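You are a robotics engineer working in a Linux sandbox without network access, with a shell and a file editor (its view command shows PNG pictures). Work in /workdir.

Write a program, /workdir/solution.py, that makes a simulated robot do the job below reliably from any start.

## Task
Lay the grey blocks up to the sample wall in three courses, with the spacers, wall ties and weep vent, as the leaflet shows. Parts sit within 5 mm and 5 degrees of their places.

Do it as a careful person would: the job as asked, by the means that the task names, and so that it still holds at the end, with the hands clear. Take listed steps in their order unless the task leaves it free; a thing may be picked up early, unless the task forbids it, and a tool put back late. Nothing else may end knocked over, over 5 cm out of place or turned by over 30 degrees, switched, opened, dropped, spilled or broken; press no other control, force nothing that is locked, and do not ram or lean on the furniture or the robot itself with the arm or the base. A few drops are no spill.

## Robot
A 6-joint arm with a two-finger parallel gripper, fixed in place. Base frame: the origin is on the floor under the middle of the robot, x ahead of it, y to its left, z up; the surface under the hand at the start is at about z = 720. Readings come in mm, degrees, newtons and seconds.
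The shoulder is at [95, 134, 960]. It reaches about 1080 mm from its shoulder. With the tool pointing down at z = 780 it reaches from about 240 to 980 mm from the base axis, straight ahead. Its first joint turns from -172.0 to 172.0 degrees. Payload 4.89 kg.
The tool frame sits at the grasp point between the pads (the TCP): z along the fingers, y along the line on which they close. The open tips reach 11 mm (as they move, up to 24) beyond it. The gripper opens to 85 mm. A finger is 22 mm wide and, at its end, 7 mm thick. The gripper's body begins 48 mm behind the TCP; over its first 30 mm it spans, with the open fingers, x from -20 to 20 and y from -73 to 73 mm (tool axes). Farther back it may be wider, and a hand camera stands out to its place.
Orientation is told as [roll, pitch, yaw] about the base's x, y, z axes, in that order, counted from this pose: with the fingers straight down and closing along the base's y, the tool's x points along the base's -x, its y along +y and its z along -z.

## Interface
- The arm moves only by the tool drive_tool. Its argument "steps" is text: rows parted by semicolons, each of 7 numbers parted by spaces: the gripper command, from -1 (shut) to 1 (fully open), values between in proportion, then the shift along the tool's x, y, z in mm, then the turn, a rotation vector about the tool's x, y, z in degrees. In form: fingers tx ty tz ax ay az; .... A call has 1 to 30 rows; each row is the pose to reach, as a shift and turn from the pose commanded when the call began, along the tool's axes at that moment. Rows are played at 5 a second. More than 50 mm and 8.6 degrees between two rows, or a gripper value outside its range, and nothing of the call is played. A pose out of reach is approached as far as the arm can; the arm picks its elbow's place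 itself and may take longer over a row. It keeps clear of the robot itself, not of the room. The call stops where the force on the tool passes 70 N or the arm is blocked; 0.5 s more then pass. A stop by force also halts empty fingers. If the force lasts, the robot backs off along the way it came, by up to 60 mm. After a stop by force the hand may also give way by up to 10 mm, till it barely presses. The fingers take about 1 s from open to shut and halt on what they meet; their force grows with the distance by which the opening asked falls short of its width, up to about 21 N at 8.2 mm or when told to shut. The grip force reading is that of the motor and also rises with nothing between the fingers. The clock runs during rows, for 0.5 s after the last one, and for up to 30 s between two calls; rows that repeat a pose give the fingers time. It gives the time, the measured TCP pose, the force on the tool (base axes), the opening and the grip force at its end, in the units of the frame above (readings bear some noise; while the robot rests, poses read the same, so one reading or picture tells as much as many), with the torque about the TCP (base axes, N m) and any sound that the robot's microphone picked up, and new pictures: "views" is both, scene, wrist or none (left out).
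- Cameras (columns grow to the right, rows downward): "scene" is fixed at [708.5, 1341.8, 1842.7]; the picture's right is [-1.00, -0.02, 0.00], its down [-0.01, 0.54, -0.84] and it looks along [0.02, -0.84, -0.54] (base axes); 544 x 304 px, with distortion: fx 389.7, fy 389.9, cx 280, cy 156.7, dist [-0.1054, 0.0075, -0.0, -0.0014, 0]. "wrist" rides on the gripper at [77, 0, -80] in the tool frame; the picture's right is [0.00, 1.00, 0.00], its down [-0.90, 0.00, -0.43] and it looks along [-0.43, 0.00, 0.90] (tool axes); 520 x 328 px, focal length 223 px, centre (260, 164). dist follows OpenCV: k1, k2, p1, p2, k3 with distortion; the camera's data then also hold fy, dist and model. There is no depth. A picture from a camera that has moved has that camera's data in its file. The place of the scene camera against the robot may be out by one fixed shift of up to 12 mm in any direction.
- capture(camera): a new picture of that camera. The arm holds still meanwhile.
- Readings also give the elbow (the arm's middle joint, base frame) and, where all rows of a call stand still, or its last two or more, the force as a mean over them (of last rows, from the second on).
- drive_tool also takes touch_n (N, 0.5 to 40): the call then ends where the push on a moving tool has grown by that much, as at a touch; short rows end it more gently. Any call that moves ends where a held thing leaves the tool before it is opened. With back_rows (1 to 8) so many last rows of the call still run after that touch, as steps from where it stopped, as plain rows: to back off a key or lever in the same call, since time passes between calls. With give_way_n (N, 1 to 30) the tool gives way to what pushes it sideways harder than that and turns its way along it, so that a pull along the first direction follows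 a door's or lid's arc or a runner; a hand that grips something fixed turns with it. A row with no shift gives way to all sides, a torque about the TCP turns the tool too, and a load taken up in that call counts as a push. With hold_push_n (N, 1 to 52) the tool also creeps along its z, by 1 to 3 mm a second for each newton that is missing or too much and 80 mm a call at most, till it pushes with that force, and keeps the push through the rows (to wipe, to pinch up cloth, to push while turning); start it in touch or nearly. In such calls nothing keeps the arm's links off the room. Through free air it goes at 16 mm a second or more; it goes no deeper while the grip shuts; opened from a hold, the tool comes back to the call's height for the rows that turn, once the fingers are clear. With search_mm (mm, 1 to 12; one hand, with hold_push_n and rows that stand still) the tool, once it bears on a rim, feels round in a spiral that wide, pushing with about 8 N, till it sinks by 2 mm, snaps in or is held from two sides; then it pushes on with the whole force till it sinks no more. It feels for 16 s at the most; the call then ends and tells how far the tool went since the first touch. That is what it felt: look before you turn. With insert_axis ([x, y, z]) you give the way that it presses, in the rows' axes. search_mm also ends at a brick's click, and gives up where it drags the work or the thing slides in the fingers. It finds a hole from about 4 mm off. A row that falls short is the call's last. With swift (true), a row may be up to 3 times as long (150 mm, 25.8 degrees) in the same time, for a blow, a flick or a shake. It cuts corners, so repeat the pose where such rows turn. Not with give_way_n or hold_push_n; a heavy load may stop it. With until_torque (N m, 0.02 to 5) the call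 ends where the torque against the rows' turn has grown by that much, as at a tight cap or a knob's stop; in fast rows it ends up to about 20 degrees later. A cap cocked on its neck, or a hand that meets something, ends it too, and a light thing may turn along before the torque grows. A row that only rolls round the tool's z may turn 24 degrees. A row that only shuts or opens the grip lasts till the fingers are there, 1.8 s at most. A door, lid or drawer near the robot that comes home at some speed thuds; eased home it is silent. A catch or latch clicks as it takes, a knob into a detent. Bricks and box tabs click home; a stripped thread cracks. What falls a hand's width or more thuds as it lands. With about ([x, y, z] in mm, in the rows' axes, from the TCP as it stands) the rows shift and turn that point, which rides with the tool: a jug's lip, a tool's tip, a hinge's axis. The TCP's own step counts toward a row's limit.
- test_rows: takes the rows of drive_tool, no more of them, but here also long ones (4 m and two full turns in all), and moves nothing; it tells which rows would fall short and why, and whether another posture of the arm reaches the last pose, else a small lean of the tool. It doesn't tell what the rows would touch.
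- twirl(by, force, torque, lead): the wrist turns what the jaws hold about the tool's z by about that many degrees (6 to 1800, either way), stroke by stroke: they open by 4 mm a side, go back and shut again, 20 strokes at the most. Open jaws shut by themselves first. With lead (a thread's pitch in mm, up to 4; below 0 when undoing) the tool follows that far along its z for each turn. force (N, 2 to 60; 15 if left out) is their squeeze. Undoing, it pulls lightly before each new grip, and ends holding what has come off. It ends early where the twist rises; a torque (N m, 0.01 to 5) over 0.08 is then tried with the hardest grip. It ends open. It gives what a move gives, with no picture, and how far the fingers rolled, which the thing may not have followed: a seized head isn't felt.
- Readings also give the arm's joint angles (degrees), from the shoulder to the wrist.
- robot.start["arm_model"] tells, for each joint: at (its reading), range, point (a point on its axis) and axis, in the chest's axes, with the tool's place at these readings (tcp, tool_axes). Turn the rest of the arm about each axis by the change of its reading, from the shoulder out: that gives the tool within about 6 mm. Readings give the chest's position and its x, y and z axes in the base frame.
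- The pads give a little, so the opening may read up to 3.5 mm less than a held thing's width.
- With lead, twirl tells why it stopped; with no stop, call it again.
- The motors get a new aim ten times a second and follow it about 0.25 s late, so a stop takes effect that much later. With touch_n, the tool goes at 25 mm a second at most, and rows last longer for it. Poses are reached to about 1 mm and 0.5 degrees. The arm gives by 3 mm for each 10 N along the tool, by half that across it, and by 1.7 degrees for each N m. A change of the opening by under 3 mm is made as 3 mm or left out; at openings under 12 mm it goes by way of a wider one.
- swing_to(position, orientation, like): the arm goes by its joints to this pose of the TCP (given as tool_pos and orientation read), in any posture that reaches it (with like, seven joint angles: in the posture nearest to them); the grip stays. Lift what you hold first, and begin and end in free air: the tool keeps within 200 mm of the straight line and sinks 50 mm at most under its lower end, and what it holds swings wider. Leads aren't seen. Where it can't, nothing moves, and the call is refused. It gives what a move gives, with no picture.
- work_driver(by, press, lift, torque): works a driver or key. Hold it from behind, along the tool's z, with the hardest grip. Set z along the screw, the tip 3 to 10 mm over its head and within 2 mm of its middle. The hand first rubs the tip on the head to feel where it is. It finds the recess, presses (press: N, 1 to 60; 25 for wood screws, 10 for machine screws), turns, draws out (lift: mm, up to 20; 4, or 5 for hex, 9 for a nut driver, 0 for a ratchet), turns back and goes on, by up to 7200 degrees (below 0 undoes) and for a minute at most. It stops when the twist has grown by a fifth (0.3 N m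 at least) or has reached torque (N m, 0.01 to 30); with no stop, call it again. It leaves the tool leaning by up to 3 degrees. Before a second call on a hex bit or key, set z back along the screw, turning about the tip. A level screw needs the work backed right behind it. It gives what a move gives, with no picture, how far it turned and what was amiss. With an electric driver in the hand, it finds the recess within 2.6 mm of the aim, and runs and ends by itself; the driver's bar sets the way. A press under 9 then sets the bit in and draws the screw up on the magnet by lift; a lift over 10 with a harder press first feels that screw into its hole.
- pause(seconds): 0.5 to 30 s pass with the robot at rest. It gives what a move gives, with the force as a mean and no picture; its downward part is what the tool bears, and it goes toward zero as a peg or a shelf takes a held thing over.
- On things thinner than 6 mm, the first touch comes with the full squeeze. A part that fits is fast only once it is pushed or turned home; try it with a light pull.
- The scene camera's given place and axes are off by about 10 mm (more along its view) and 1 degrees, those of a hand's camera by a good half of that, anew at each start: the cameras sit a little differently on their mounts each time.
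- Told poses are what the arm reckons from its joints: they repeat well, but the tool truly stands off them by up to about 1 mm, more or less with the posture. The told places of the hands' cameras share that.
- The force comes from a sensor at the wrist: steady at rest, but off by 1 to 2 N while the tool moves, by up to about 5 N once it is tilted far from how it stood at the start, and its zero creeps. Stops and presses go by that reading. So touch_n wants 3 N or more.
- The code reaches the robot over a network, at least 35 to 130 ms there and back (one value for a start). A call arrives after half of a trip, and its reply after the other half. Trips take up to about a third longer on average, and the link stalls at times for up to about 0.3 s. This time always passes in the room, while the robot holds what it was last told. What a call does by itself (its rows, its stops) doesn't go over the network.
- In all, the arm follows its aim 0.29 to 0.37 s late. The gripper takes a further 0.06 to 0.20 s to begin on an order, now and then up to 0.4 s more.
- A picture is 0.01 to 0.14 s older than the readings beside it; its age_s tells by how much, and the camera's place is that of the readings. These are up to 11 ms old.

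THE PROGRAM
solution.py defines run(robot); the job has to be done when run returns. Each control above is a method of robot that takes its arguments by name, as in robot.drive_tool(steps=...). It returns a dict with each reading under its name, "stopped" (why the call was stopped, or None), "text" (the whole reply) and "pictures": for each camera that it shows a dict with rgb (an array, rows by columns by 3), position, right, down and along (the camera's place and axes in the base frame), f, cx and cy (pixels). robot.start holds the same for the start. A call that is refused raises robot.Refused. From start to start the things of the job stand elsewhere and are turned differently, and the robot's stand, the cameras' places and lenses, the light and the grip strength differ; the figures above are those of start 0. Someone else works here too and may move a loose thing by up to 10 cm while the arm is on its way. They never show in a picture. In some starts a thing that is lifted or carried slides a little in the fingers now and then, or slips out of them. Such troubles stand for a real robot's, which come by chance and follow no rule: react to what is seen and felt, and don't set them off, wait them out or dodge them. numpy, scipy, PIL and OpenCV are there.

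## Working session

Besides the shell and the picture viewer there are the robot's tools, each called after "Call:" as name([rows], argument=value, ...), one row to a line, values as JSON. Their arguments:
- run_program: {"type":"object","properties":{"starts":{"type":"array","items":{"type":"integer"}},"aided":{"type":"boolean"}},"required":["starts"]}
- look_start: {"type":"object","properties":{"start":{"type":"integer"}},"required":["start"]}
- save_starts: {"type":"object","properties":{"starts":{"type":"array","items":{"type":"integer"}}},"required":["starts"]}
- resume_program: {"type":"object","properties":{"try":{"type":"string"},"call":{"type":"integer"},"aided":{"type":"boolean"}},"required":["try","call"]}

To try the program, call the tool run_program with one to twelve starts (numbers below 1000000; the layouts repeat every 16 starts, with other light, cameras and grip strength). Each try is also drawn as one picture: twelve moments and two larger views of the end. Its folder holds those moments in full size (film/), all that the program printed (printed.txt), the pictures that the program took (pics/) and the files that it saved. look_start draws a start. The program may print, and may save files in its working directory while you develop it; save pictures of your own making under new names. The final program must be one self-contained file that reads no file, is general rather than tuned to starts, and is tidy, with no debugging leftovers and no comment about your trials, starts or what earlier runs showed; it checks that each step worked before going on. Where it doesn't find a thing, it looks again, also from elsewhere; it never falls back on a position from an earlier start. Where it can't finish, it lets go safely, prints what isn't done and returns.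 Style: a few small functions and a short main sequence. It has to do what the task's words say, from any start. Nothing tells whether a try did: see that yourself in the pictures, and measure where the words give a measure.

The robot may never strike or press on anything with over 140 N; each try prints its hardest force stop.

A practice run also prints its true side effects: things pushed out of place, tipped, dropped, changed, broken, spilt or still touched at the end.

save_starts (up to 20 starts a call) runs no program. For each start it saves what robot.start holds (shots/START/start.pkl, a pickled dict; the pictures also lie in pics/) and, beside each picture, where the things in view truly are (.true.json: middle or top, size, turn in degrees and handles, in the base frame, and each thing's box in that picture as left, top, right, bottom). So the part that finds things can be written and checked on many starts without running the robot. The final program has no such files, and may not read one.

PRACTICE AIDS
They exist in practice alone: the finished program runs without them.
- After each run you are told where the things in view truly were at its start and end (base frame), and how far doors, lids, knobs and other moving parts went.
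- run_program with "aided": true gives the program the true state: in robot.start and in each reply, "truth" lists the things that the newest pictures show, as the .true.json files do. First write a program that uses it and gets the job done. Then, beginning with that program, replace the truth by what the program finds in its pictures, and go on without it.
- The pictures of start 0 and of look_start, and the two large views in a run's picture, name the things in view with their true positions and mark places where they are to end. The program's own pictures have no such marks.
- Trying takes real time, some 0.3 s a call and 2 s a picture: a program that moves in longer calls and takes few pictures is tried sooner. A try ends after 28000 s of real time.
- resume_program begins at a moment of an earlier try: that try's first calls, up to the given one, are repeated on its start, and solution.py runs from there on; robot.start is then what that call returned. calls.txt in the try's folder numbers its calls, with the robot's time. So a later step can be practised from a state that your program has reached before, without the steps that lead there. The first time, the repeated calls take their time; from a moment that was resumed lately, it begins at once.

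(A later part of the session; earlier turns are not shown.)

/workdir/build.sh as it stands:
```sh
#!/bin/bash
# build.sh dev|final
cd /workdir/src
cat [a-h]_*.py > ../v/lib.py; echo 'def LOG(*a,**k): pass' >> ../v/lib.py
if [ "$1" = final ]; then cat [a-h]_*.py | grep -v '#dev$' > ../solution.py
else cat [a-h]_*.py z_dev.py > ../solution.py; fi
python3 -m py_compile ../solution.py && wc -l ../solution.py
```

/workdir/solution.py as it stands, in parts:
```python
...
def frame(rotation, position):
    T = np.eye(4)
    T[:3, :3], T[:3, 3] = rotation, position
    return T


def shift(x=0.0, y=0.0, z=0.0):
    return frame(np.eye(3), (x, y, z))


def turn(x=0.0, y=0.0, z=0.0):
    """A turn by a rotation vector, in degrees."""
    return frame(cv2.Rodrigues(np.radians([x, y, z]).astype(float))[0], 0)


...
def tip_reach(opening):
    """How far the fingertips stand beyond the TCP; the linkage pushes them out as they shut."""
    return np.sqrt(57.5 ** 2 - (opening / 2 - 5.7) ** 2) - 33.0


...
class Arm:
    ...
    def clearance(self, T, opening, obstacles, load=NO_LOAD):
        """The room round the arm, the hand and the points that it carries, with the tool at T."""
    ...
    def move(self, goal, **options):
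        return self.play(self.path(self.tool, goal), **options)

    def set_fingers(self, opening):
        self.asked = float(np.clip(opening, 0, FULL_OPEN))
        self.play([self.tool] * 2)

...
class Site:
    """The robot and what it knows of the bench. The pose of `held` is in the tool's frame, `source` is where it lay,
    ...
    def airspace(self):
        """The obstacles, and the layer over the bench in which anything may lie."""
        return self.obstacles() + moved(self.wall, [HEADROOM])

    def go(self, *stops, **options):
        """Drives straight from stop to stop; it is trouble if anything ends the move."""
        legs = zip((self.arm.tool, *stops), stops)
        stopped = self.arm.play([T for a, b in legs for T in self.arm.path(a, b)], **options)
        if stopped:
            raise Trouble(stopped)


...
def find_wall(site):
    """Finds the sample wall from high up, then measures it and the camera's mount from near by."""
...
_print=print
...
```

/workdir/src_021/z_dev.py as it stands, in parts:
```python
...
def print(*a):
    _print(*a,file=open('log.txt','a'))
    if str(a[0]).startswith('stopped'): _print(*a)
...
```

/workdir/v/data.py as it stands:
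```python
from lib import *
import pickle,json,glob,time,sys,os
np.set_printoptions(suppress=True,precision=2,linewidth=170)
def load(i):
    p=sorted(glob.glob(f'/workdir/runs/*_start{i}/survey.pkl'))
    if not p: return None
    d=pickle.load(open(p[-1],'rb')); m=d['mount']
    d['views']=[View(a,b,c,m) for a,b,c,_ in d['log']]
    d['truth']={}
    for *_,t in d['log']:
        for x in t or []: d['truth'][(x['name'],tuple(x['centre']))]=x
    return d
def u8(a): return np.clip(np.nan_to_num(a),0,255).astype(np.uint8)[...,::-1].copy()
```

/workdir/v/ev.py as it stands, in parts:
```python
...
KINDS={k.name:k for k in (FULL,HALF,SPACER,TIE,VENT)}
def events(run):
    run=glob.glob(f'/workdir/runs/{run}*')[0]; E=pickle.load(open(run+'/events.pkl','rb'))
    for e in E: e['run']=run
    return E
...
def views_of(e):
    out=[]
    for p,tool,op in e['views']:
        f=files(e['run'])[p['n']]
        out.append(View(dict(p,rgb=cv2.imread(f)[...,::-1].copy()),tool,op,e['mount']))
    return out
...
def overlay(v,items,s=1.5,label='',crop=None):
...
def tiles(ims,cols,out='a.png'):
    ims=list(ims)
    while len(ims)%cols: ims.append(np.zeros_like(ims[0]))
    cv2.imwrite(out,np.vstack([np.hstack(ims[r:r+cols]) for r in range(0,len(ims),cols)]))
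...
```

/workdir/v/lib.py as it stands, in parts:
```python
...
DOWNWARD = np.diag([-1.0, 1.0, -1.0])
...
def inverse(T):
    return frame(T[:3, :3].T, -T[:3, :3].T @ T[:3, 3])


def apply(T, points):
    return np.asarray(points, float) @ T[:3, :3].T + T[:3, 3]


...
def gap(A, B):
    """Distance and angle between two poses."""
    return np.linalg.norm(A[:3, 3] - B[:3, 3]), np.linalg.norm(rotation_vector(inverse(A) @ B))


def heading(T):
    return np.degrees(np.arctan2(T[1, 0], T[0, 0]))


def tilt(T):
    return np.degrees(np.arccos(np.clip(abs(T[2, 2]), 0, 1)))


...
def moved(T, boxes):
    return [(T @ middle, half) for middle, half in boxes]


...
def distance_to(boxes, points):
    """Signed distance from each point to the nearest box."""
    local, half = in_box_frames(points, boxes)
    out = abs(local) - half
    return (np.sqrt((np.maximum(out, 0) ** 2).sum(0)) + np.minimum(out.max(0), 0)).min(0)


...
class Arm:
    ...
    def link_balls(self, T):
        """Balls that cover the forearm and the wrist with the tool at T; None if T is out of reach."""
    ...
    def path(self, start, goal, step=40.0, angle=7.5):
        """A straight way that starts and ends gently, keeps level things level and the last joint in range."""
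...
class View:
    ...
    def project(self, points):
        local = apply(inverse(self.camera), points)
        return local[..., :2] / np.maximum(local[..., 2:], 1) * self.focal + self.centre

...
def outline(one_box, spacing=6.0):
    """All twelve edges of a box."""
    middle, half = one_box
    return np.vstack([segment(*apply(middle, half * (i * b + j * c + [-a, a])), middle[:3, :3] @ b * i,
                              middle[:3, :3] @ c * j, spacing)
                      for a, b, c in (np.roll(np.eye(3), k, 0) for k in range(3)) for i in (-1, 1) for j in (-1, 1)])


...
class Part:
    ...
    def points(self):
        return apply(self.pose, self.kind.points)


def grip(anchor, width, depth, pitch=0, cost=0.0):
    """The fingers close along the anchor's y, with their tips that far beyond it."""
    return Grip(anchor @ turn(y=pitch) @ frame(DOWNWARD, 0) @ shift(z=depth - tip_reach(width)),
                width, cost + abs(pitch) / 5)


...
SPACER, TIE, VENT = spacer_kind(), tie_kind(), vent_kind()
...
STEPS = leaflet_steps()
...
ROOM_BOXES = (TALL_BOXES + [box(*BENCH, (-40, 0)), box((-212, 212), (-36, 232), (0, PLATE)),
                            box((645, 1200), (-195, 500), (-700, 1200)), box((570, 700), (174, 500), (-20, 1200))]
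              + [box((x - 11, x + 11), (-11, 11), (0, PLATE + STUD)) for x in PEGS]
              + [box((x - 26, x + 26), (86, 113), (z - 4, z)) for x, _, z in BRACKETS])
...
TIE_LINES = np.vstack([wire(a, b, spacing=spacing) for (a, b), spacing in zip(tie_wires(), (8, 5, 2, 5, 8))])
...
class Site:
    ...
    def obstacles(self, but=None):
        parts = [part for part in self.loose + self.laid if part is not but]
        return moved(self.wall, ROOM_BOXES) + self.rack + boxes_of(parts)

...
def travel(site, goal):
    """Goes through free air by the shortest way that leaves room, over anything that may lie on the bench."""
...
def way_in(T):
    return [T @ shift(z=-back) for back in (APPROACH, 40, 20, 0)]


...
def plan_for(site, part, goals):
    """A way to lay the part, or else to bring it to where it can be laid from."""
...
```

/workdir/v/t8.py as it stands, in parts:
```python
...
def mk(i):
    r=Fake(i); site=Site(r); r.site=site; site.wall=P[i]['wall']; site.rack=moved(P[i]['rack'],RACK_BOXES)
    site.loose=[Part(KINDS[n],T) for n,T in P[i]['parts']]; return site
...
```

View /workdir/runs/021_start48/film.png

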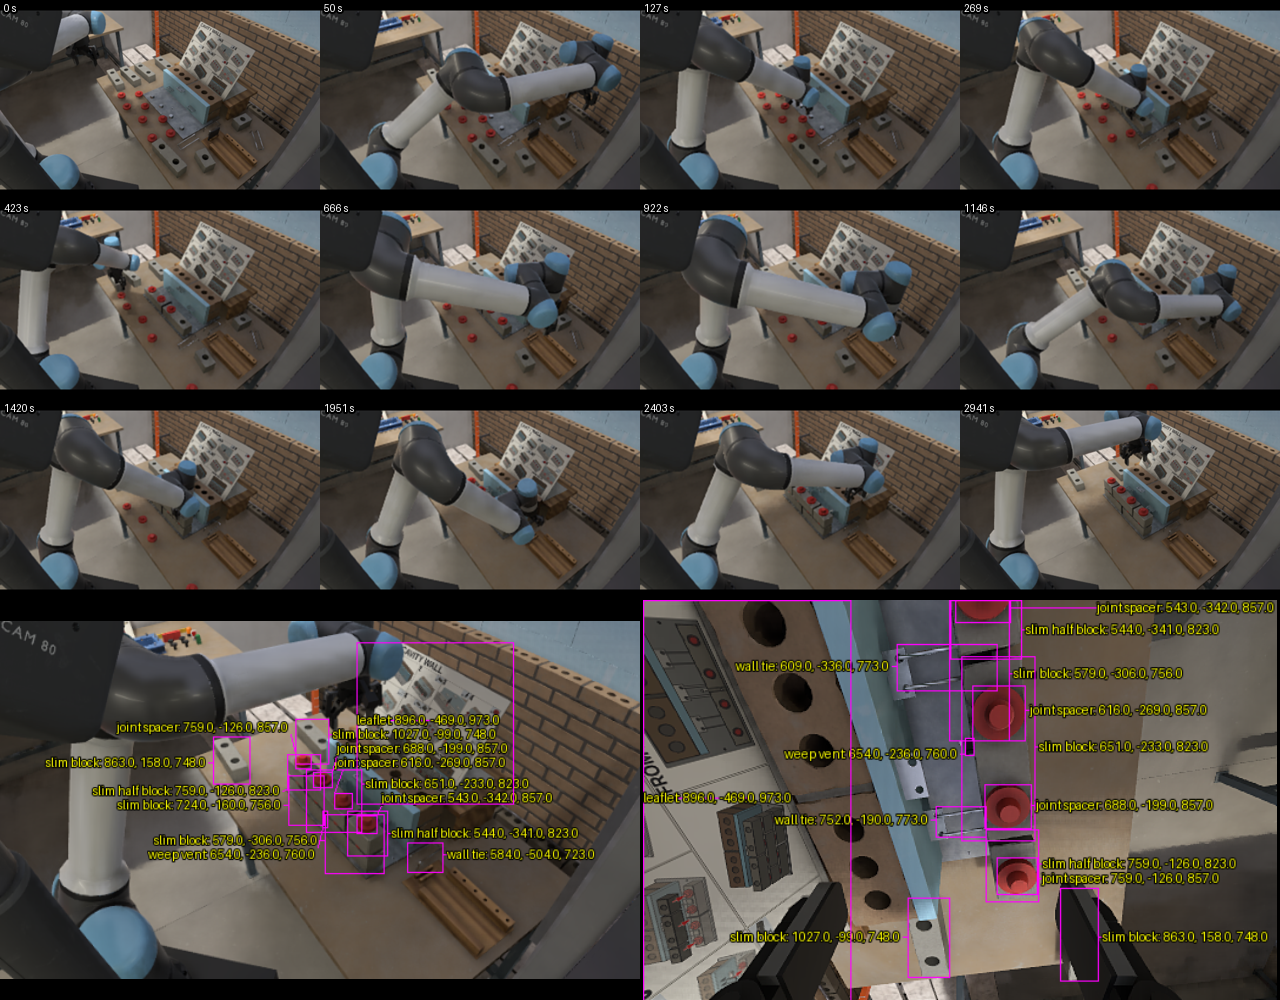

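```bash
cd /workdir/v; cat > t15.py <<'E'
from ev import *
from t8 import *
import lib
def state(e,i):
    s=mk(i); s.wall=e['wall']; s.rack=e['rack']; s.loose,s.laid=([Part(KINDS[n],T) for n,T in e[k]] for k in ('loose','laid')); return s
def place(s,T): s.arm.reply=s.robot.r=dict(s.robot.r,tool_pos=T[:3,3],orientation=Rotation.from_matrix(T[:3,:3]@DOWNWARD.T).as_euler('xyz',degrees=True))
if __name__=='__main__':
 E=events('021_start48')
 for n,row in ((264,9),(320,11),(481,9)):
  c=[e for e in E if e['n']==n and e['tag']=='confirm'][0]; s=state(c,0); tie=Part(TIE,c['T']); s.loose.append(tie); W=inverse(s.wall)
  place(s,c['views'][-1][1]); p=plan_for(s,tie,[s.wall@STEPS[8][1]]); s.arm.asked=p.opening; print(n,p.cost)
  s.go=lambda *stops:[print(k+1,(W@T)[:3,3].round(),round(tilt(T)),'end',apply(W,s.arm.link_balls(T)[11,:3]).round(),'mid',apply(W,s.arm.link_balls(T)[6,:3]).round(),(distance_to(s.obstacles(),s.arm.link_balls(T)[:20,:3])-s.arm.link_balls(T)[:20,3]).min().round()) for k,T in enumerate([T for a,b in zip((s.arm.tool,*stops),stops) for T in s.arm.path(a,b)]) if abs(k+1-row)<3]
  travel(s,way_in(tie.pose@p.grip.pose)[0])
E
python3 t15.py; ls ../runs/021_start48/pics | grep scene | head -3; python3 - <<'E'
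import json,glob
from data import *
P=pickle.load(open('parts.pkl','rb'))
for i in sorted(P):
    for f in glob.glob(f'/workdir/shots/{i}/pics/*scene.true.json'):
        for t in json.load(open(f)):
            if t['name']=='leaflet': print(i,apply(inverse(P[i]['wall']),t['centre']).round(),t.get('size'),round(t['yaw']-heading(P[i]['wall'])),t.get('tilt'))
E
```

```text
264 9.49812388785153
7 [435. 262. 100.] 0 end [523. 122. 342.] mid [461. -40. 386.] 24.0
8 [438. 277. 100.] 0 end [527. 137. 342.] mid [464. -27. 376.] 11.0
9 [438. 277. 100.] 0 end [527. 137. 342.] mid [464. -27. 376.] 11.0
320 10.189826291582886
9 [424. 279. 113.] 12 end [553. 111. 348.] mid [485. -48. 389.] 19.0
10 [425. 285. 111.] 15 end [561. 110. 344.] mid [491. -48. 385.] 18.0
11 [425. 285. 111.] 15 end [561. 110. 344.] mid [491. -48. 385.] 18.0
481 8.773582242487432
7 [436. 262. 100.] 0 end [524. 121. 342.] mid [462. -40. 386.] 25.0
8 [439. 277. 100.] 0 end [528. 135. 342.] mid [465. -28. 377.] 11.0
9 [439. 277. 100.] 0 end [528. 135. 342.] mid [465. -28. 377.] 11.0
000_scene.json
000_scene.pngTraceback (most recent call last):
  File "<stdin>", line 7, in <module>
TypeError: string indices must be integers, not 'str'
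```

```bash
cd /workdir/v; cat > t16.py <<'E'
from ev import *
E=events('021_start48'); V=[(e,v) for e in E if e['views'] and e['n']<700 for v in views_of(e)]
w=E[0]['wall']; tgt=apply(w,(570,174,250)); out=[]
for e,v in V:
    loc=apply(inverse(v.camera),tgt); p=v.project(tgt)
    if loc[2]>20 and -60<p[0]<580 and -60<p[1]<390: out.append((v,e['n']))
print(len(out))
sel=[]
for v,n in out:
    if all(gap(v.camera,u.camera)[0]>60 or gap(v.camera,u.camera)[1]>25 for u,_ in sel): sel.append((v,n))
ed=np.vstack([outline(b,12) for b in ROOM_BOXES[7:9]]); ed[:,6:12]=0
ims=[]
for v,n in sel[:6]:
    v.shot[0]['rgb']=(255*(v.shot[0]['rgb']/255)**0.6).astype(np.uint8)
    keep=apply(inverse(v.camera)@w,ed[:,:3])[:,2]>20
    ims.append(overlay(v,[(ed[keep],w,(0,255,0))],1.2,f'{n} {apply(inverse(w),v.eye).round()}'))
tiles(ims,3)
E
python3 t16.py
```

```text
7
```

View /workdir/v/a.png

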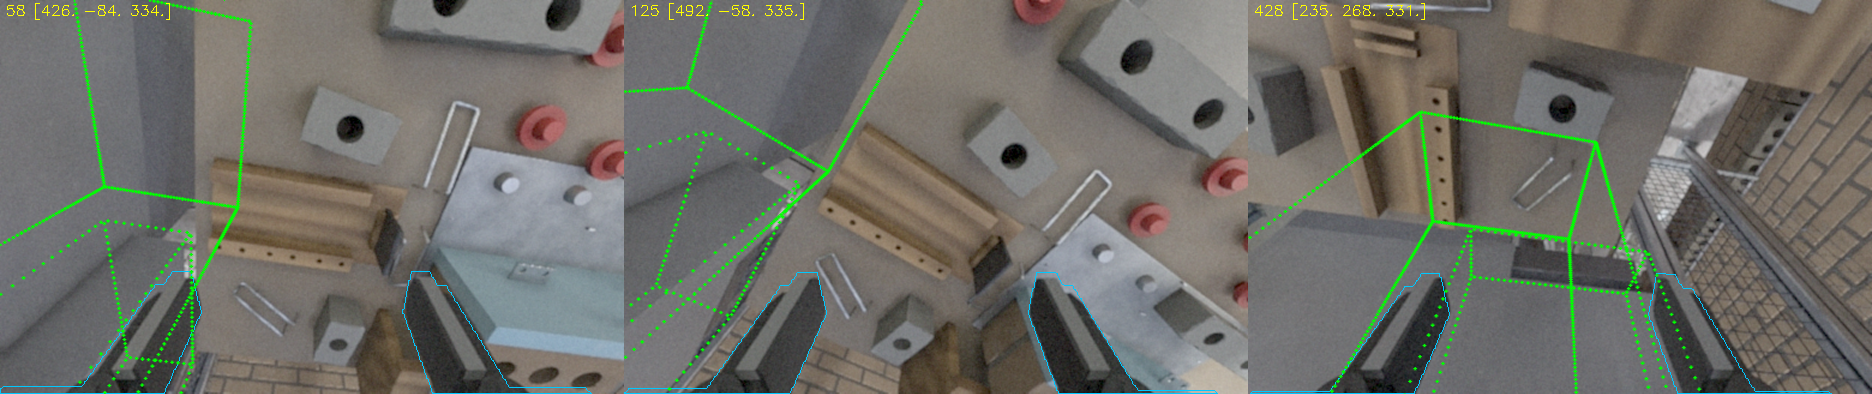

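```bash
cd /workdir; cat > src/dev_cab.py <<'E'

PROBES=[((490,250,330),(1,0,0),0),((490,200,330),(1,0,0),0),((490,250,170),(1,0,0),0),((500,150,330),(1,0,0),0),((520,110,330),(1,0,0),0),((540,0,330),(1,0,0),0),
        ((590,50,330),(0,1,0),50),((590,50,170),(0,1,0),50),((560,50,330),(0,1,0),50),((490,330,100),(1,0,0),20)]
def probe_pose(site,p,bearing):
    ob=site.airspace()
    c=[site.wall@shift(*p)@turn(z=bearing)@turn(y=-62)@frame(DOWNWARD,0)@turn(z=r) for r in (0,180,90,-90)]
    return max(c,key=lambda T:site.arm.clearance(T,0,ob))
def _run(robot):
    site=Site(robot); find_wall(site); W=inverse(site.wall); site.arm.set_fingers(0)
    for p,d,b in PROBES:
        T=probe_pose(site,p,b)
        if site.arm.clearance(T,0,site.airspace())<20: _print(p,'skipped'); continue
        try:
            travel(site,T); s=site.arm.move(shift(*site.wall[:3,:3]@np.array(d)*150)@T,touch_n=4)
            _print(p,d,'tip',apply(W@site.arm.tool,(0,0,tip_reach(0))).round(1),s and s[:70]); site.go(T)
        except Trouble as t: _print(p,'trouble',t); return
E
./build.sh dev; cat src/dev_cab.py >> solution.py; cd v; cat > t17.py <<'E'
from t8 import *
exec(open('../src/dev_cab.py').read())
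s=mk(0); W=inverse(s.wall)
for p,d,b in PROBES:
    T=probe_pose(s,p,b); U=shift(*s.wall[:3,:3]@np.array(d)*100)@T; L=s.arm.link_balls(U)
    print(p,round(s.arm.clearance(T,0,s.airspace()),1),L is not None and (distance_to(s.obstacles(),L[:,:3])-L[:,3]).min().round(),apply(W@T,(0,0,24)).round())
E
python3 t17.py
```

```text
1425 ../solution.py
(490, 250, 330) 55.3 39.0 [511. 250. 319.]
(490, 200, 330) 55.3 80.0 [511. 200. 319.]
(490, 250, 170) 15.4 39.0 [511. 250. 159.]
(500, 150, 330) 47.2 89.0 [521. 150. 319.]
(520, 110, 330) 61.6 74.0 [541. 110. 319.]
(540, 0, 330) 80.3 66.0 [561.   0. 319.]
(590, 50, 330) 32.6 33.0 [604.  66. 319.]
(590, 50, 170) 32.6 33.0 [604.  66. 159.]
(560, 50, 330) 62.6 58.0 [574.  66. 319.]
(490, 330, 100) 1.7 9.0 [510. 337.  89.]
```

Call:
run_program(starts=[48], aided=true)

```text
start 48: the program ran to its end; ended at 117 s after 44 calls; force stops 0; side effects: none; picture: runs/022_start48/film.png
truly, at the start (base frame, mm): slim block middle [863.0, 158.0, 748.0], turned -138.0 degrees; slim block middle [344.0, -306.0, 748.0], turned -131.0 degrees; joint spacer middle [760.0, -39.0, 739.0], turned -144.0 degrees; joint spacer middle [726.0, 66.0, 739.0], turned -127.0 degrees; joint spacer middle [638.0, 0.0, 739.0], turned -152.0 degrees; joint spacer middle [661.0, -105.0, 739.0], turned -27.0 degrees; slim half block middle [358.0, -472.0, 748.0], turned -145.0 degrees; slim block middle [919.0, 71.0, 748.0], turned -131.0 degrees; slim half block middle [631.0, -659.0, 748.0], turned -52.0 degrees; joint spacer middle [557.0, -119.0, 739.0], turned 19.0 degrees; joint spacer middle [492.0, -289.0, 739.0], turned -48.0 degrees; joint spacer middle [444.0, -202.0, 739.0], turned -43.0 degrees; joint spacer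 middle [582.0, -229.0, 739.0], turned -107.0 degrees; slim block middle [984.0, -14.0, 748.0], turned -131.0 degrees; slim block middle [1089.0, -138.0, 748.0], turned -135.0 degrees; wall tie middle [539.0, -739.0, 723.0], turned -74.0 degrees
truly, at the end (base frame, mm): slim block middle [863.0, 158.0, 748.0], turned -138.0 degrees; slim block middle [344.0, -306.0, 748.0], turned -131.0 degrees; joint spacer middle [760.0, -39.0, 739.0], turned -144.0 degrees; joint spacer middle [726.0, 66.0, 739.0], turned -127.0 degrees; joint spacer middle [661.0, -105.0, 739.0], turned -27.0 degrees; slim half block middle [358.0, -472.0, 748.0], turned -145.0 degrees; slim block middle [919.0, 71.0, 748.0], turned -131.0 degrees; joint spacer middle [582.0, -229.0, 739.0], turned -107.0 degrees; slim block middle [984.0, -14.0, 748.0], turned -131.0 degrees; slim block middle [1089.0, -138.0, 748.0], turned -135.0 degrees; wall tie middle [539.0, -739.0, 723.0], turned -74.0 degrees; weep vent middle [516.0, -509.0, 756.0], turned -135.0 degrees
(490, 250, 330) (1, 0, 0) tip [568.7 249.5 318.8] stopped in row 3: the force on the tool changed by as much as was aske
(490, 200, 330) (1, 0, 0) tip [568.5 199.6 319.3] stopped in row 3: the force on the tool changed by as much as was aske
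(490, 250, 170) skipped
(500, 150, 330) (1, 0, 0) tip [644.5 150.  318.4] stopped in row 5: the force on the tool changed by as much as was aske
(520, 110, 330) (1, 0, 0) tip [641.3 110.9 318.6] stopped in row 4: the force on the tool changed by as much as was aske
(540, 0, 330) (1, 0, 0) tip [644.2  -0.6 318.8] stopped in row 3: the force on the tool changed by as much as was aske
(590, 50, 330) (0, 1, 0) tip [603.1 166.6 318.6] stopped in row 4: the force on the tool changed by as much as was aske
(590, 50, 170) (0, 1, 0) tip [602.5 166.5 158.2] stopped in row 4: the force on the tool changed by as much as was aske
(560, 50, 330) (0, 1, 0) tip [573.7 166.6 318.8] stopped in row 4: the force on the tool changed by as much as was aske
(490, 330, 100) skipped
```

```bash
cd /workdir; cat > solution.py <<'E'
def run(robot):
    s=robot.start; print(s['tool_pos'],s['orientation'],s['joint angles'],s['elbow'],s['stopped'])
E
grep -n "forearm" -B1 runs/021_start48/log.txt | grep plan | cut -c1-60; cd v; cat > t18.py <<'E'
from t15 import *
import re
for run in sorted(glob.glob('/workdir/runs/021_*')):
    i=int(run.split('start')[-1])%16
    if i in (10,12): continue
    for e in events(os.path.basename(run)):
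        if not e['views'] or e['wall'] is None or e['rack'] is None: continue
        s=None
        for _,T,_ in e['views']:
            s=s or state(e,i); L=s.arm.link_balls(T)
            if L is None: continue
            d=distance_to(moved(s.wall,ROOM_BOXES),L[:,:3]); k=(d-L[:,3]).argmin()
            if d[k]-L[k,3]<11: print(run[-2:],e['n'],'ball',k,'dist',round(float(d[k]),1),apply(inverse(s.wall),L[k,:3]).round())
E
python3 t18.py
```

```text
85-[264 t509] plan lay tie [395. 301.  31.] cost 9.6 open 63
94-[320 t640] plan lay tie [395. 301.  31.] cost 10.2 open 6
104-[388 t808] plan lay tie [395. 301.  31.] cost 9.6 open 6
117-[481 t1027] plan lay tie [395. 301.  31.] cost 12.9 open
126-[535 t1155] plan lay tie [395. 301.  31.] cost 14.2 open
51 272 ball 20 dist 55.5 [ 589. -123.  257.]
62 227 ball 20 dist 52.3 [593. -60. 359.]
62 230 ball 20 dist 52.2 [593. -60. 289.]
```

Call:
resume_program(try="021_start48", call=265)

```text
start 48: the program ran to its end; ended at 513 s after 0 calls; force stops 0; side effects: none; picture: runs/023_start48/film.png
truly, at the start (base frame, mm): slim block middle [863.0, 158.0, 748.0], turned -138.0 degrees; slim block middle [344.0, -306.0, 748.0], turned -131.0 degrees; joint spacer middle [760.0, -39.0, 739.0], turned -144.0 degrees; joint spacer middle [726.0, 66.0, 739.0], turned -127.0 degrees; joint spacer middle [638.0, 0.0, 739.0], turned -152.0 degrees; joint spacer middle [661.0, -105.0, 739.0], turned -27.0 degrees; slim half block middle [358.0, -472.0, 748.0], turned -145.0 degrees; slim block middle [919.0, 71.0, 748.0], turned -131.0 degrees; slim half block middle [631.0, -659.0, 748.0], turned -52.0 degrees; joint spacer middle [557.0, -119.0, 739.0], turned 19.0 degrees; joint spacer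 middle [492.0, -289.0, 739.0], turned -48.0 degrees; joint spacer middle [444.0, -202.0, 739.0], turned -43.0 degrees; joint spacer middle [582.0, -229.0, 739.0], turned -107.0 degrees; slim block middle [984.0, -14.0, 748.0], turned -131.0 degrees; slim block middle [1089.0, -138.0, 748.0], turned -135.0 degrees; wall tie middle [539.0, -739.0, 723.0], turned -74.0 degrees
truly, at the end (base frame, mm): slim block middle [863.0, 158.0, 748.0], turned -138.0 degrees; slim block middle [579.0, -306.0, 756.0], turned -135.0 degrees; slim half block middle [358.0, -472.0, 748.0], turned -145.0 degrees; slim block middle [919.0, 71.0, 748.0], turned -131.0 degrees; slim half block middle [631.0, -659.0, 748.0], turned -52.0 degrees; joint spacer middle [557.0, -119.0, 739.0], turned 19.0 degrees; joint spacer middle [444.0, -202.0, 739.0], turned -43.0 degrees; joint spacer middle [212.0, -431.0, 739.0], turned -152.0 degrees; slim block middle [1027.0, -99.0, 748.0], turned -139.0 degrees; wall tie middle [539.0, -739.0, 723.0], turned -74.0 degrees; wall tie middle [584.0, -504.0, 723.0], turned 54.0 degrees; leaflet middle [896.0, -469.0, 973.0], turned -137.0 degrees
[537.9, -720.4, 817.8] [0.0, 0.4, 16.6] [-65.2, 62.0, 0.0, 42.6, 104.6, 90.4, -81.9] [223.9, -338.0, 1158.9] stopped in row 9: the arm was blocked (forearm on something outside); the commanded pose is now the measured one
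```

```bash
cd /workdir/v; cat > t19.py <<'E'
from t15 import *
E=events('021_start48'); s=state(E[-1],0); W=inverse(s.wall); m=s.robot.start['arm_model']
T=frame(Rotation.from_euler('xyz',[0,0.4,16.6],degrees=True).as_matrix()@DOWNWARD,[537.9,-720.4,817.8])
L=s.arm.link_balls(T); print('tool',(W@T)[:3,3],'elbow',L[0],'told [223.9,-338,1158.9]')
print('elbow',apply(W,L[0,:3]),'end',apply(W,L[11,:3]),'cap',apply(W,L[20,:3]),'fourth',apply(W,L[26,:3]))
ob=moved(s.wall,ROOM_BOXES[7:9]); print(distance_to(ob,L[:,:3]).round())
print(np.array(m['point']).round(1)); print(np.array(m['axis']).round(2), m['at'])
E
python3 t19.py
```

```text
tool [426.53 262.97  98.32] elbow [ 217.21 -340.76 1159.06   60.  ] told [223.9,-338,1158.9]
elbow [ 383.58 -232.13  439.57] end [515.72 123.29 340.5 ] cap [543.84 112.84 340.5 ] fourth [390.17 169.97 340.5 ]
[264. 249. 237. 225. 213. 201. 189. 177. 165. 139. 106.  74. 337. 307. 277. 248. 218. 184. 129.  74.  67.  73.  88. 108. 131. 155. 180. 193. 181. 172. 163. 154. 145.
 145. 145.]
[[ 60.    0.    0. ]
 [ 94.7 133.6   0. ]
 [ 94.7 133.6   0. ]
 [ 54.7   8.6 424.9]
 [431.7 -89.3 381.5]
 [463.6  33.6 381.5]
 [560.4   8.6 281.4]]
[[ 0.    0.    1.  ]
 [ 0.25  0.97  0.  ]
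 [ 0.    0.    0.  ]
 [ 0.25  0.97  0.  ]
 [-0.25 -0.97  0.  ]
 [-0.97  0.25  0.  ]
 [-0.    0.   -1.  ]] [-14.56, -0.99, 0.0, 97.36, 96.31, 89.95, -14.49]
```

```bash
cd /workdir/v; cat > t18.py <<'E'
from t15 import *
for run in sorted(glob.glob('/workdir/runs/021_*')+glob.glob('/workdir/runs/018_*')):
    i=int(run.split('start')[-1])%16
    if i in (12,) or run.endswith('58'): continue
    out={}
    for e in events(os.path.basename(run)):
        if not e['views'] or e['wall'] is None or e['rack'] is None: continue
        s=state(e,i)
        for _,T,_ in e['views']:
            L=s.arm.link_balls(T)
            if L is None: continue
            d=distance_to(moved(s.wall,ROOM_BOXES),L[:,:3])
            for name,ks in (('line',range(11)),('end',[11]),('cap',[20]),('w1',range(22,28)),('w2',range(28,35))):
                k=min(ks,key=lambda k:d[k])
                if d[k]<min(78,out.get(name,(99,))[0]): out[name]=(round(float(d[k])),e['n'],apply(inverse(s.wall),L[k,:3]).round().astype(int).tolist())
    print(run[-11:],out)
E
python3 t18.py; grep "plan lay tie \[39\|forearm" ../runs/021_start48/log.txt | cut -c1-100
```

```text
018_start32 {'end': (76, 261, [515, 121, 353]), 'cap': (69, 261, [543, 111, 353])}
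018_start34 {}
018_start36 {'cap': (72, 342, [573, 85, 286]), 'end': (72, 339, [532, 113, 354])}
018_start37 {'cap': (67, 396, [578, -61, 364])}
018_start38 {'end': (78, 43, [-187, 202, 240]), 'cap': (65, 43, [-161, 216, 240])}
018_start40 {'end': (78, 77, [-96, 119, 225]), 'cap': (73, 386, [572, -79, 322])}
018_start42 {}
021_start48 {'cap': (64, 625, [548, 114, 339]), 'end': (71, 625, [520, 124, 339])}
021_start49 {'cap': (57, 246, [588, -63, 359])}
021_start50 {'cap': (64, 544, [513, 144, 302]), 'w2': (73, 321, [497, 172, 406])}
021_start51 {'cap': (56, 272, [589, -123, 257])}
021_start52 {'end': (69, 60, [-104, 98, 214]), 'cap': (67, 60, [-77, 111, 214]), 'w1': (72, 60, [-126, 87, 214])}
021_start55 {'cap': (62, 191, [583, -77, 382])}
021_start57 {'cap': (78, 192, [567, -78, 381])}
021_start59 {'cap': (58, 272, [587, -63, 360])}
021_start61 {}
021_start62 {'cap': (52, 227, [593, -60, 359])}
021_start63 {'cap': (63, 89, [582, -37, 353]), 'end': (77, 419, [533, 107, 353])}
[264 t509] plan lay tie [395. 301.  31.] cost 9.6 open 63 tilt 0 to [102.  95.  68.]
looking again: stopped in row 9: the arm was blocked (forearm on something outside); the commanded p
[320 t640] plan lay tie [395. 301.  31.] cost 10.2 open 63 tilt 15 to [102.  95.  68.]
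looking again: stopped in row 11: the arm was blocked (forearm on something outside); the commanded 
[388 t808] plan lay tie [395. 301.  31.] cost 9.6 open 63 tilt 15 to [102.  95.  68.]
looking again: stopped in row 11: the arm was blocked (forearm on something outside); the commanded 
[481 t1027] plan lay tie [395. 301.  31.] cost 12.9 open 63 tilt 0 to [102.  95.  68.]
looking again: stopped in row 9: the arm was blocked (forearm on something outside); the commanded p
[535 t1155] plan lay tie [395. 301.  31.] cost 14.2 open 63 tilt 15 to [102.  95.  68.]
looking again: stopped in row 11: the arm was blocked (forearm on something outside); the commanded 
[589 t1283] plan lay tie [395. 301.  31.] cost 14.5 open 63 tilt 21 to [102.  95.  68.]
```

```bash
cd /workdir; cat > solution.py <<'E'
def run(robot):
    s=robot.start; print(s['text'][:900])
E
```

```text
(no output)
```

Call:
resume_program(try="021_start58", call=1)

```text
start 58: the program ran to its end; ended at 1 s after 0 calls; force stops 0; side effects: none; picture: runs/024_start58/film.png
truly, at the start (base frame, mm): slim block middle [601.0, 81.0, 748.0], turned -124.0 degrees; slim block middle [12.0, -528.0, 748.0], turned -139.0 degrees; joint spacer middle [508.0, -56.0, 739.0], turned -133.0 degrees; joint spacer middle [622.0, -226.0, 739.0], turned -31.0 degrees; joint spacer middle [569.0, -152.0, 739.0], turned -158.0 degrees; joint spacer middle [150.0, -404.0, 739.0], turned 139.0 degrees; slim half block middle [163.0, -563.0, 748.0], turned -155.0 degrees; slim block middle [676.0, -15.0, 748.0], turned -132.0 degrees; slim half block middle [58.0, -636.0, 748.0], turned 91.0 degrees; joint spacer middle [386.0, -234.0, 739.0], turned 136.0 degrees; joint spacer middle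 [308.0, -324.0, 739.0], turned 45.0 degrees; joint spacer middle [214.0, -463.0, 739.0], turned 142.0 degrees; slim block middle [760.0, -86.0, 748.0], turned -136.0 degrees; slim block middle [789.0, -202.0, 748.0], turned 59.0 degrees; wall tie middle [313.0, -516.0, 726.0], turned 122.0 degrees; wall tie middle [172.0, -709.0, 740.0], turned -135.0 degrees
truly, at the end (base frame, mm): slim block middle [601.0, 81.0, 748.0], turned -124.0 degrees; slim block middle [12.0, -528.0, 748.0], turned -139.0 degrees; joint spacer middle [508.0, -56.0, 739.0], turned -133.0 degrees; joint spacer middle [622.0, -226.0, 739.0], turned -31.0 degrees; joint spacer middle [569.0, -152.0, 739.0], turned -158.0 degrees; joint spacer middle [150.0, -404.0, 739.0], turned 139.0 degrees; slim half block middle [163.0, -563.0, 748.0], turned -155.0 degrees; slim block middle [676.0, -15.0, 748.0], turned -132.0 degrees; slim half block middle [58.0, -636.0, 748.0], turned 91.0 degrees; joint spacer middle [386.0, -234.0, 739.0], turned 136.0 degrees; joint spacer middle [308.0, -324.0, 739.0], turned 45.0 degrees; joint spacer middle [214.0, -463.0, 739.0], turned 142.0 degrees; slim block middle [760.0, -86.0, 748.0], turned -136.0 degrees; slim block middle [789.0, -202.0, 748.0], turned 59.0 degrees; wall tie middle [313.0, -516.0, 726.0], turned 122.0 degrees; wall tie middle [172.0, -709.0, 740.0], turned -135.0 degrees
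time_s: 1.3
tool_pos: [8.3, -479.5, 1151.2]
orientation: [-0.1, -5.0, 0.0]
ft_force: [0.2, -0.2, -0.3]
torque: [0.04, -0.01, -0.02]
opening: 85.2
grip_force: 0.0
joint angles: [-114.7, -3.5, 0.0, 91.8, 86.3, 85.4, -114.8]
elbow: [76.8, 21.1, 1384.0]
out of reach, approached as far as the arm can: row 3 (row 3: the arm would meet the robot's body; short by 26.0 mm and 2.0 degrees)
joints allow a turn about the tool's z of: [290.0, -60.0]
chest position: [-0.2, -0.1, 960.0]
chest axes: [[1.0, 0.0, 0.0], [0.0, 1.0, 0.0], [0.0, 0.0, 1.0]]
```

Call:
resume_program(try="021_start48", call=97)

```text
start 48: the program ran to its end; ended at 193 s after 0 calls; force stops 0; side effects: sw block21 is still touched; picture: runs/025_start48/film.png
truly, at the start (base frame, mm): slim block middle [863.0, 158.0, 748.0], turned -138.0 degrees; slim block middle [344.0, -306.0, 748.0], turned -131.0 degrees; joint spacer middle [760.0, -39.0, 739.0], turned -144.0 degrees; joint spacer middle [726.0, 66.0, 739.0], turned -127.0 degrees; joint spacer middle [638.0, 0.0, 739.0], turned -152.0 degrees; joint spacer middle [661.0, -105.0, 739.0], turned -27.0 degrees; slim half block middle [358.0, -472.0, 748.0], turned -145.0 degrees; slim block middle [919.0, 71.0, 748.0], turned -131.0 degrees; slim half block middle [631.0, -659.0, 748.0], turned -52.0 degrees; joint spacer middle [557.0, -119.0, 739.0], turned 19.0 degrees; joint spacer middle [492.0, -289.0, 739.0], turned -48.0 degrees; joint spacer middle [444.0, -202.0, 739.0], turned -43.0 degrees; joint spacer middle [582.0, -229.0, 739.0], turned -107.0 degrees; slim block middle [984.0, -14.0, 748.0], turned -131.0 degrees; slim block middle [1089.0, -138.0, 748.0], turned -135.0 degrees; wall tie middle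 [539.0, -739.0, 723.0], turned -74.0 degrees
truly, at the end (base frame, mm): slim block middle [863.0, 158.0, 748.0], turned -138.0 degrees; slim block middle [315.0, -317.0, 748.0], turned -130.0 degrees; joint spacer middle [760.0, -39.0, 739.0], turned -144.0 degrees; joint spacer middle [726.0, 66.0, 739.0], turned -127.0 degrees; joint spacer middle [638.0, 0.0, 739.0], turned -152.0 degrees; joint spacer middle [661.0, -105.0, 739.0], turned -27.0 degrees; slim half block middle [358.0, -472.0, 748.0], turned -145.0 degrees; slim block middle [919.0, 71.0, 748.0], turned -131.0 degrees; slim half block middle [631.0, -659.0, 748.0], turned -52.0 degrees; joint spacer middle [557.0, -119.0, 739.0], turned 19.0 degrees; joint spacer middle [492.0, -289.0, 739.0], turned -48.0 degrees; joint spacer middle [444.0, -202.0, 739.0], turned -43.0 degrees; joint spacer middle [212.0, -431.0, 739.0], turned -152.0 degrees; slim block middle [724.0, -160.0, 756.0], turned -135.0 degrees; slim block middle [1026.0, -98.0, 752.0], turned -138.0 degrees; wall tie middle [539.0, -739.0, 723.0], turned -74.0 degrees
time_s: 193.4
tool_pos: [966.1, -142.7, 775.5]
orientation: [22.9, 4.6, -134.3]
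ft_force: [8.2, -4.7, 8.7]
torque: [0.19, -0.29, -0.4]
opening: 61.9
grip_force: 28.0
joint angles: [-15.5, 64.1, 0.0, 54.1, 140.6, 97.0, 118.3]
elbow: [429.9, -95.0, 1144.9]
joints allow a turn about the tool's z of: [50.0, -290.0]
chest position: [-0.3, -0.1, 960.1]
chest axes: [[1.0, 0.0, 0.0001], [0.0, 1.0, 0.0001], [-0.0001, -0.0001, 1.0]]
```

```bash
cd /workdir/v; grep -B5 -A3 "left the tool" ../runs/021_start50/log.txt ../runs/021_start51/log.txt -h | cut -c1-260; sed -n '/^\[321/,/^\[3[5-6]/p' ../runs/021_start50/log.txt | cut -c1-140 | head -20
```

```text
[77 t169] down stopped in row 3: the force on the tool changed by as much a [ 0.2 -0.1 -0.3]
[80 t173] plan set aside spacer [ 68. -54.   0.] cost 6.6 open 76 tilt 0 to [ -90. -110.    0.]
[82 t181] confirm spacer q0.39 at 68.2 -53.8 0.0 | 0.0 0.0 135.0 d -0.1 -0.2 0.0 0.0 0.0 0.0
[85 t186] confirm spacer q0.40 at 68.3 -54.2 0.0 | 0.0 0.0 135.0 d -0.3 0.2 0.0 0.0 0.0 0.0
[86 t189] shut 50.1 of 50
looking again: stopped in row 6: the held thing left the tool; the commanded pose is now the measured one
[118 t254] tie near 390 191 [np.float64(0.47)]
[118 t254] survey block(-420,-155), block(-431,-24), block(-412,73), block(-387,217), block(407,-148), half block(342,-17), half block(472,-12), spacer(-205,-100), spacer(-284,-23), spacer(244,-171), spacer(163,-88), spacer(147,-174), spacer(13,-73), spacer(-2
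[118 t254] plan lay block [-412.   73.    0.] cost 0.1 open 82 tilt 0 to [-103.    0.    8.]
--
[273 t539] confirm tie q0.51 at 348.5 197.0 32.2 | 6.5 -14.6 173.1 d -0.3 0.4 1.6 -0.8 -1.0 0.1
[273 t539] plan lay tie [349. 197.  32.] cost 17.2 open 31 tilt 16 to [102.  95.  68.]
[275 t542] confirm tie q0.68 at 348.9 196.5 32.1 | 6.5 -14.6 173.2 d -0.4 0.5 0.0 -0.0 0.0 0.1
[278 t546] confirm tie q0.61 at 348.2 196.9 32.3 | 6.5 -14.6 173.1 d 0.7 -0.3 0.0 0.0 0.0 -0.1
[279 t548] shut 4.5 of 5
looking again: stopped in row 6: the held thing left the tool; the commanded pose is now the measured one
[309 t608] tie near 506 175 [np.float64(0.46)]
[315 t623] tie near 506 175 [np.float64(0.44)]
[315 t623] survey block(-420,-155), block(-431,-24), block(-387,217), half block(342,-17), half block(472,-11), spacer(-205,-101), spacer(245,-171), spacer(147,-174), spacer(-27,-185), tie(342,187,t8), tie(490,138,t23)
--
[51 t91] down stopped in row 3: the force on the tool changed by as much a [-0.3  0.2 -0. ]
[54 t95] plan lay block [-361.   55.    0.] cost 3.5 open 82 tilt 10 to [-103.    0.    8.]
[56 t100] confirm block q0.55 at -360.8 55.7 0.0 | 0.0 0.0 172.8 d -0.5 -0.7 0.0 0.0 0.0 -0.2
[59 t104] confirm block q0.50 at -361.0 55.9 0.0 | 0.0 0.0 172.9 d 0.3 -0.2 0.0 0.0 0.0 0.1
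[60 t106] shut 56.1 of 56
looking again: stopped in row 7: the held thing left the tool; the commanded pose is now the measured one
[84 t138] survey block(-352,55), block(-403,-56), block(361,-173), block(-392,-161), block(-337,270), half block(335,-86), half block(475,-60), spacer(233,-33), spacer(199,-164), spacer(-173,-106), spacer(-177,-188), spacer(-93,-148), spacer(106,-69), spacer(1
[84 t138] plan lay block [-352.   55.    0.] cost 0.1 open 82 tilt 0 to [-103.    0.    8.]
[86 t150] confirm block q0.60 at -352.4 55.3 0.0 | 0.0 0.0 172.3 d 0.5 -0.4 0.0 0.0 0.0 -0.1
--
[318 t554] confirm half block q0.53 at -153.6 0.4 74.5 | 0.0 0.0 -1.0 d -1.2 0.4 -0.1 0.0 0.0 -1.0
[318 t554] plan lay half block [335. -86.   0.] cost 1.9 open 72 tilt 0 to [152.   0.  75.]
[320 t559] confirm half block q0.55 at 334.9 -86.0 0.0 | 0.0 0.0 14.6 d -0.2 0.3 0.0 0.0 0.0 0.3
[323 t563] confirm half block q0.51 at 334.5 -85.9 0.0 | 0.0 0.0 14.5 d -0.3 0.2 0.0 0.0 0.0 -0.0
[324 t565] shut 56.1 of 56
looking again: stopped in row 7: the held thing left the tool; the commanded pose is now the measured one
[348 t600] survey block(-407,296), block(360,-173), half block(334,-91), spacer(-173,-106), spacer(-93,-148), spacer(-178,-188), spacer(14,-135), tie(277,289,t14)
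[348 t600] plan lay half block [334. -91.   0.] cost 4.4 open 65 tilt 0 to [152.   0.  75.]
[350 t610] confirm half block q0.60 at 334.2 -91.2 0.0 | 0.0 0.0 15.7 d 0.1 0.2 0.0 0.0 0.0 -0.8
[321 t640] confirm tie q0.48 at 490.9 138.1 46.5 | 9.1 -22.2 -111.0 d -0.6 0.3 -0.9 0.7 0.0 0.2
[321 t640] plan set aside tie [491. 138.  46.] cost 18.5 open 63 tilt 11 to [ 360. -182.   32.]
[324 t654] confirm tie q0.62 at 491.0 137.8 46.7 | 9.2 -22.2 -111.1 d 0.3 0.2 -0.0 0.0 -0.0 -0.1
[327 t659] confirm tie q0.56 at 491.1 138.1 46.5 | 9.3 -22.2 -111.5 d -0.4 -0.0 0.0 -0.0 -0.0 -0.4
[328 t661] shut 36.4 of 37
[331 t667] held tie q0.45 at 358.7 -180.3 103.1 | -0.7 -17.3 -90.1 d -1.4 -0.7 0.7 -0.7 -1.8 0.0
[334 t673] down None [-0.3  0.1  1.7]
[343 t690] confirm tie q0.48 at 360.3 -183.2 31.2 | 0.5 -14.6 -90.2 d 0.9 0.3 -1.5 0.4 0.9 -0.2
[343 t690] plan lay tie [ 360. -183.   31.] cost 3.3 open 63 tilt 15 to [102.  95.  68.]
[346 t700] confirm tie q0.58 at 360.6 -182.8 31.1 | 0.5 -14.6 -90.0 d -0.4 0.3 0.0 0.0 -0.0 0.1
[349 t705] confirm tie q0.53 at 360.7 -182.2 30.9 | 0.4 -14.6 -90.0 d -0.6 0.1 0.0 -0.0 -0.0 0.0
[350 t707] shut 36.4 of 37
```

```bash
cd /workdir/v; cat > t20.py <<'E'
from t15 import *
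ims=[]
E=events('021_start48'); e=[e for e in E if e['n']==44][0]; P0=[T for n,T in P[0]['parts'] if n=='tie']
for v in views_of(e): ims.append(overlay(v,[(TIE_LINES[::2],T,(0,255,0)) for T in P0],1.2))
E=events('021_start50')
for e in E:
    if e['tag']=='survey' and e['n']>300: print(e['n'],[(apply(inverse(e['wall']),Part(TIE,T).points.mean(0)).round().tolist(),Rotation.from_matrix((inverse(e['wall'])@T)[:3,:3]).as_euler('xyz',degrees=True).round().tolist()) for n,T in e['loose'] if n=='tie'])
e=[e for e in E if e['n']==708][0]; s=[e for e in E if e['tag']=='survey' and e['n']>=708][0]
for v in views_of(e): ims.append(overlay(v,[(TIE_LINES[::2],T,(0,255,0)) for n,T in s['loose'] if n=='tie'],1.2))
tiles(ims,3)
E
python3 t20.py
```

```text
315 [([387.0, 188.0, 11.0], [-172.0, -2.0, -179.0]), ([505.0, 175.0, 26.0], [9.0, -22.0, -111.0])]
503 []
544 [([620.0, 429.0, 24.0], [146.0, 0.0, -90.0])]
600 [([7.0, -34.0, 16.0], [-114.0, -2.0, -180.0])]
620 []
658 []
708 [([387.0, 188.0, 10.0], [-176.0, -2.0, -179.0])]
728 []
765 [([587.0, 425.0, 33.0], [38.0, -2.0, 93.0])]
785 [([569.0, 403.0, 41.0], [-99.0, 29.0, 69.0])]
805 []
842 [([594.0, 412.0, 28.0], [-38.0, -1.0, -91.0])]
```

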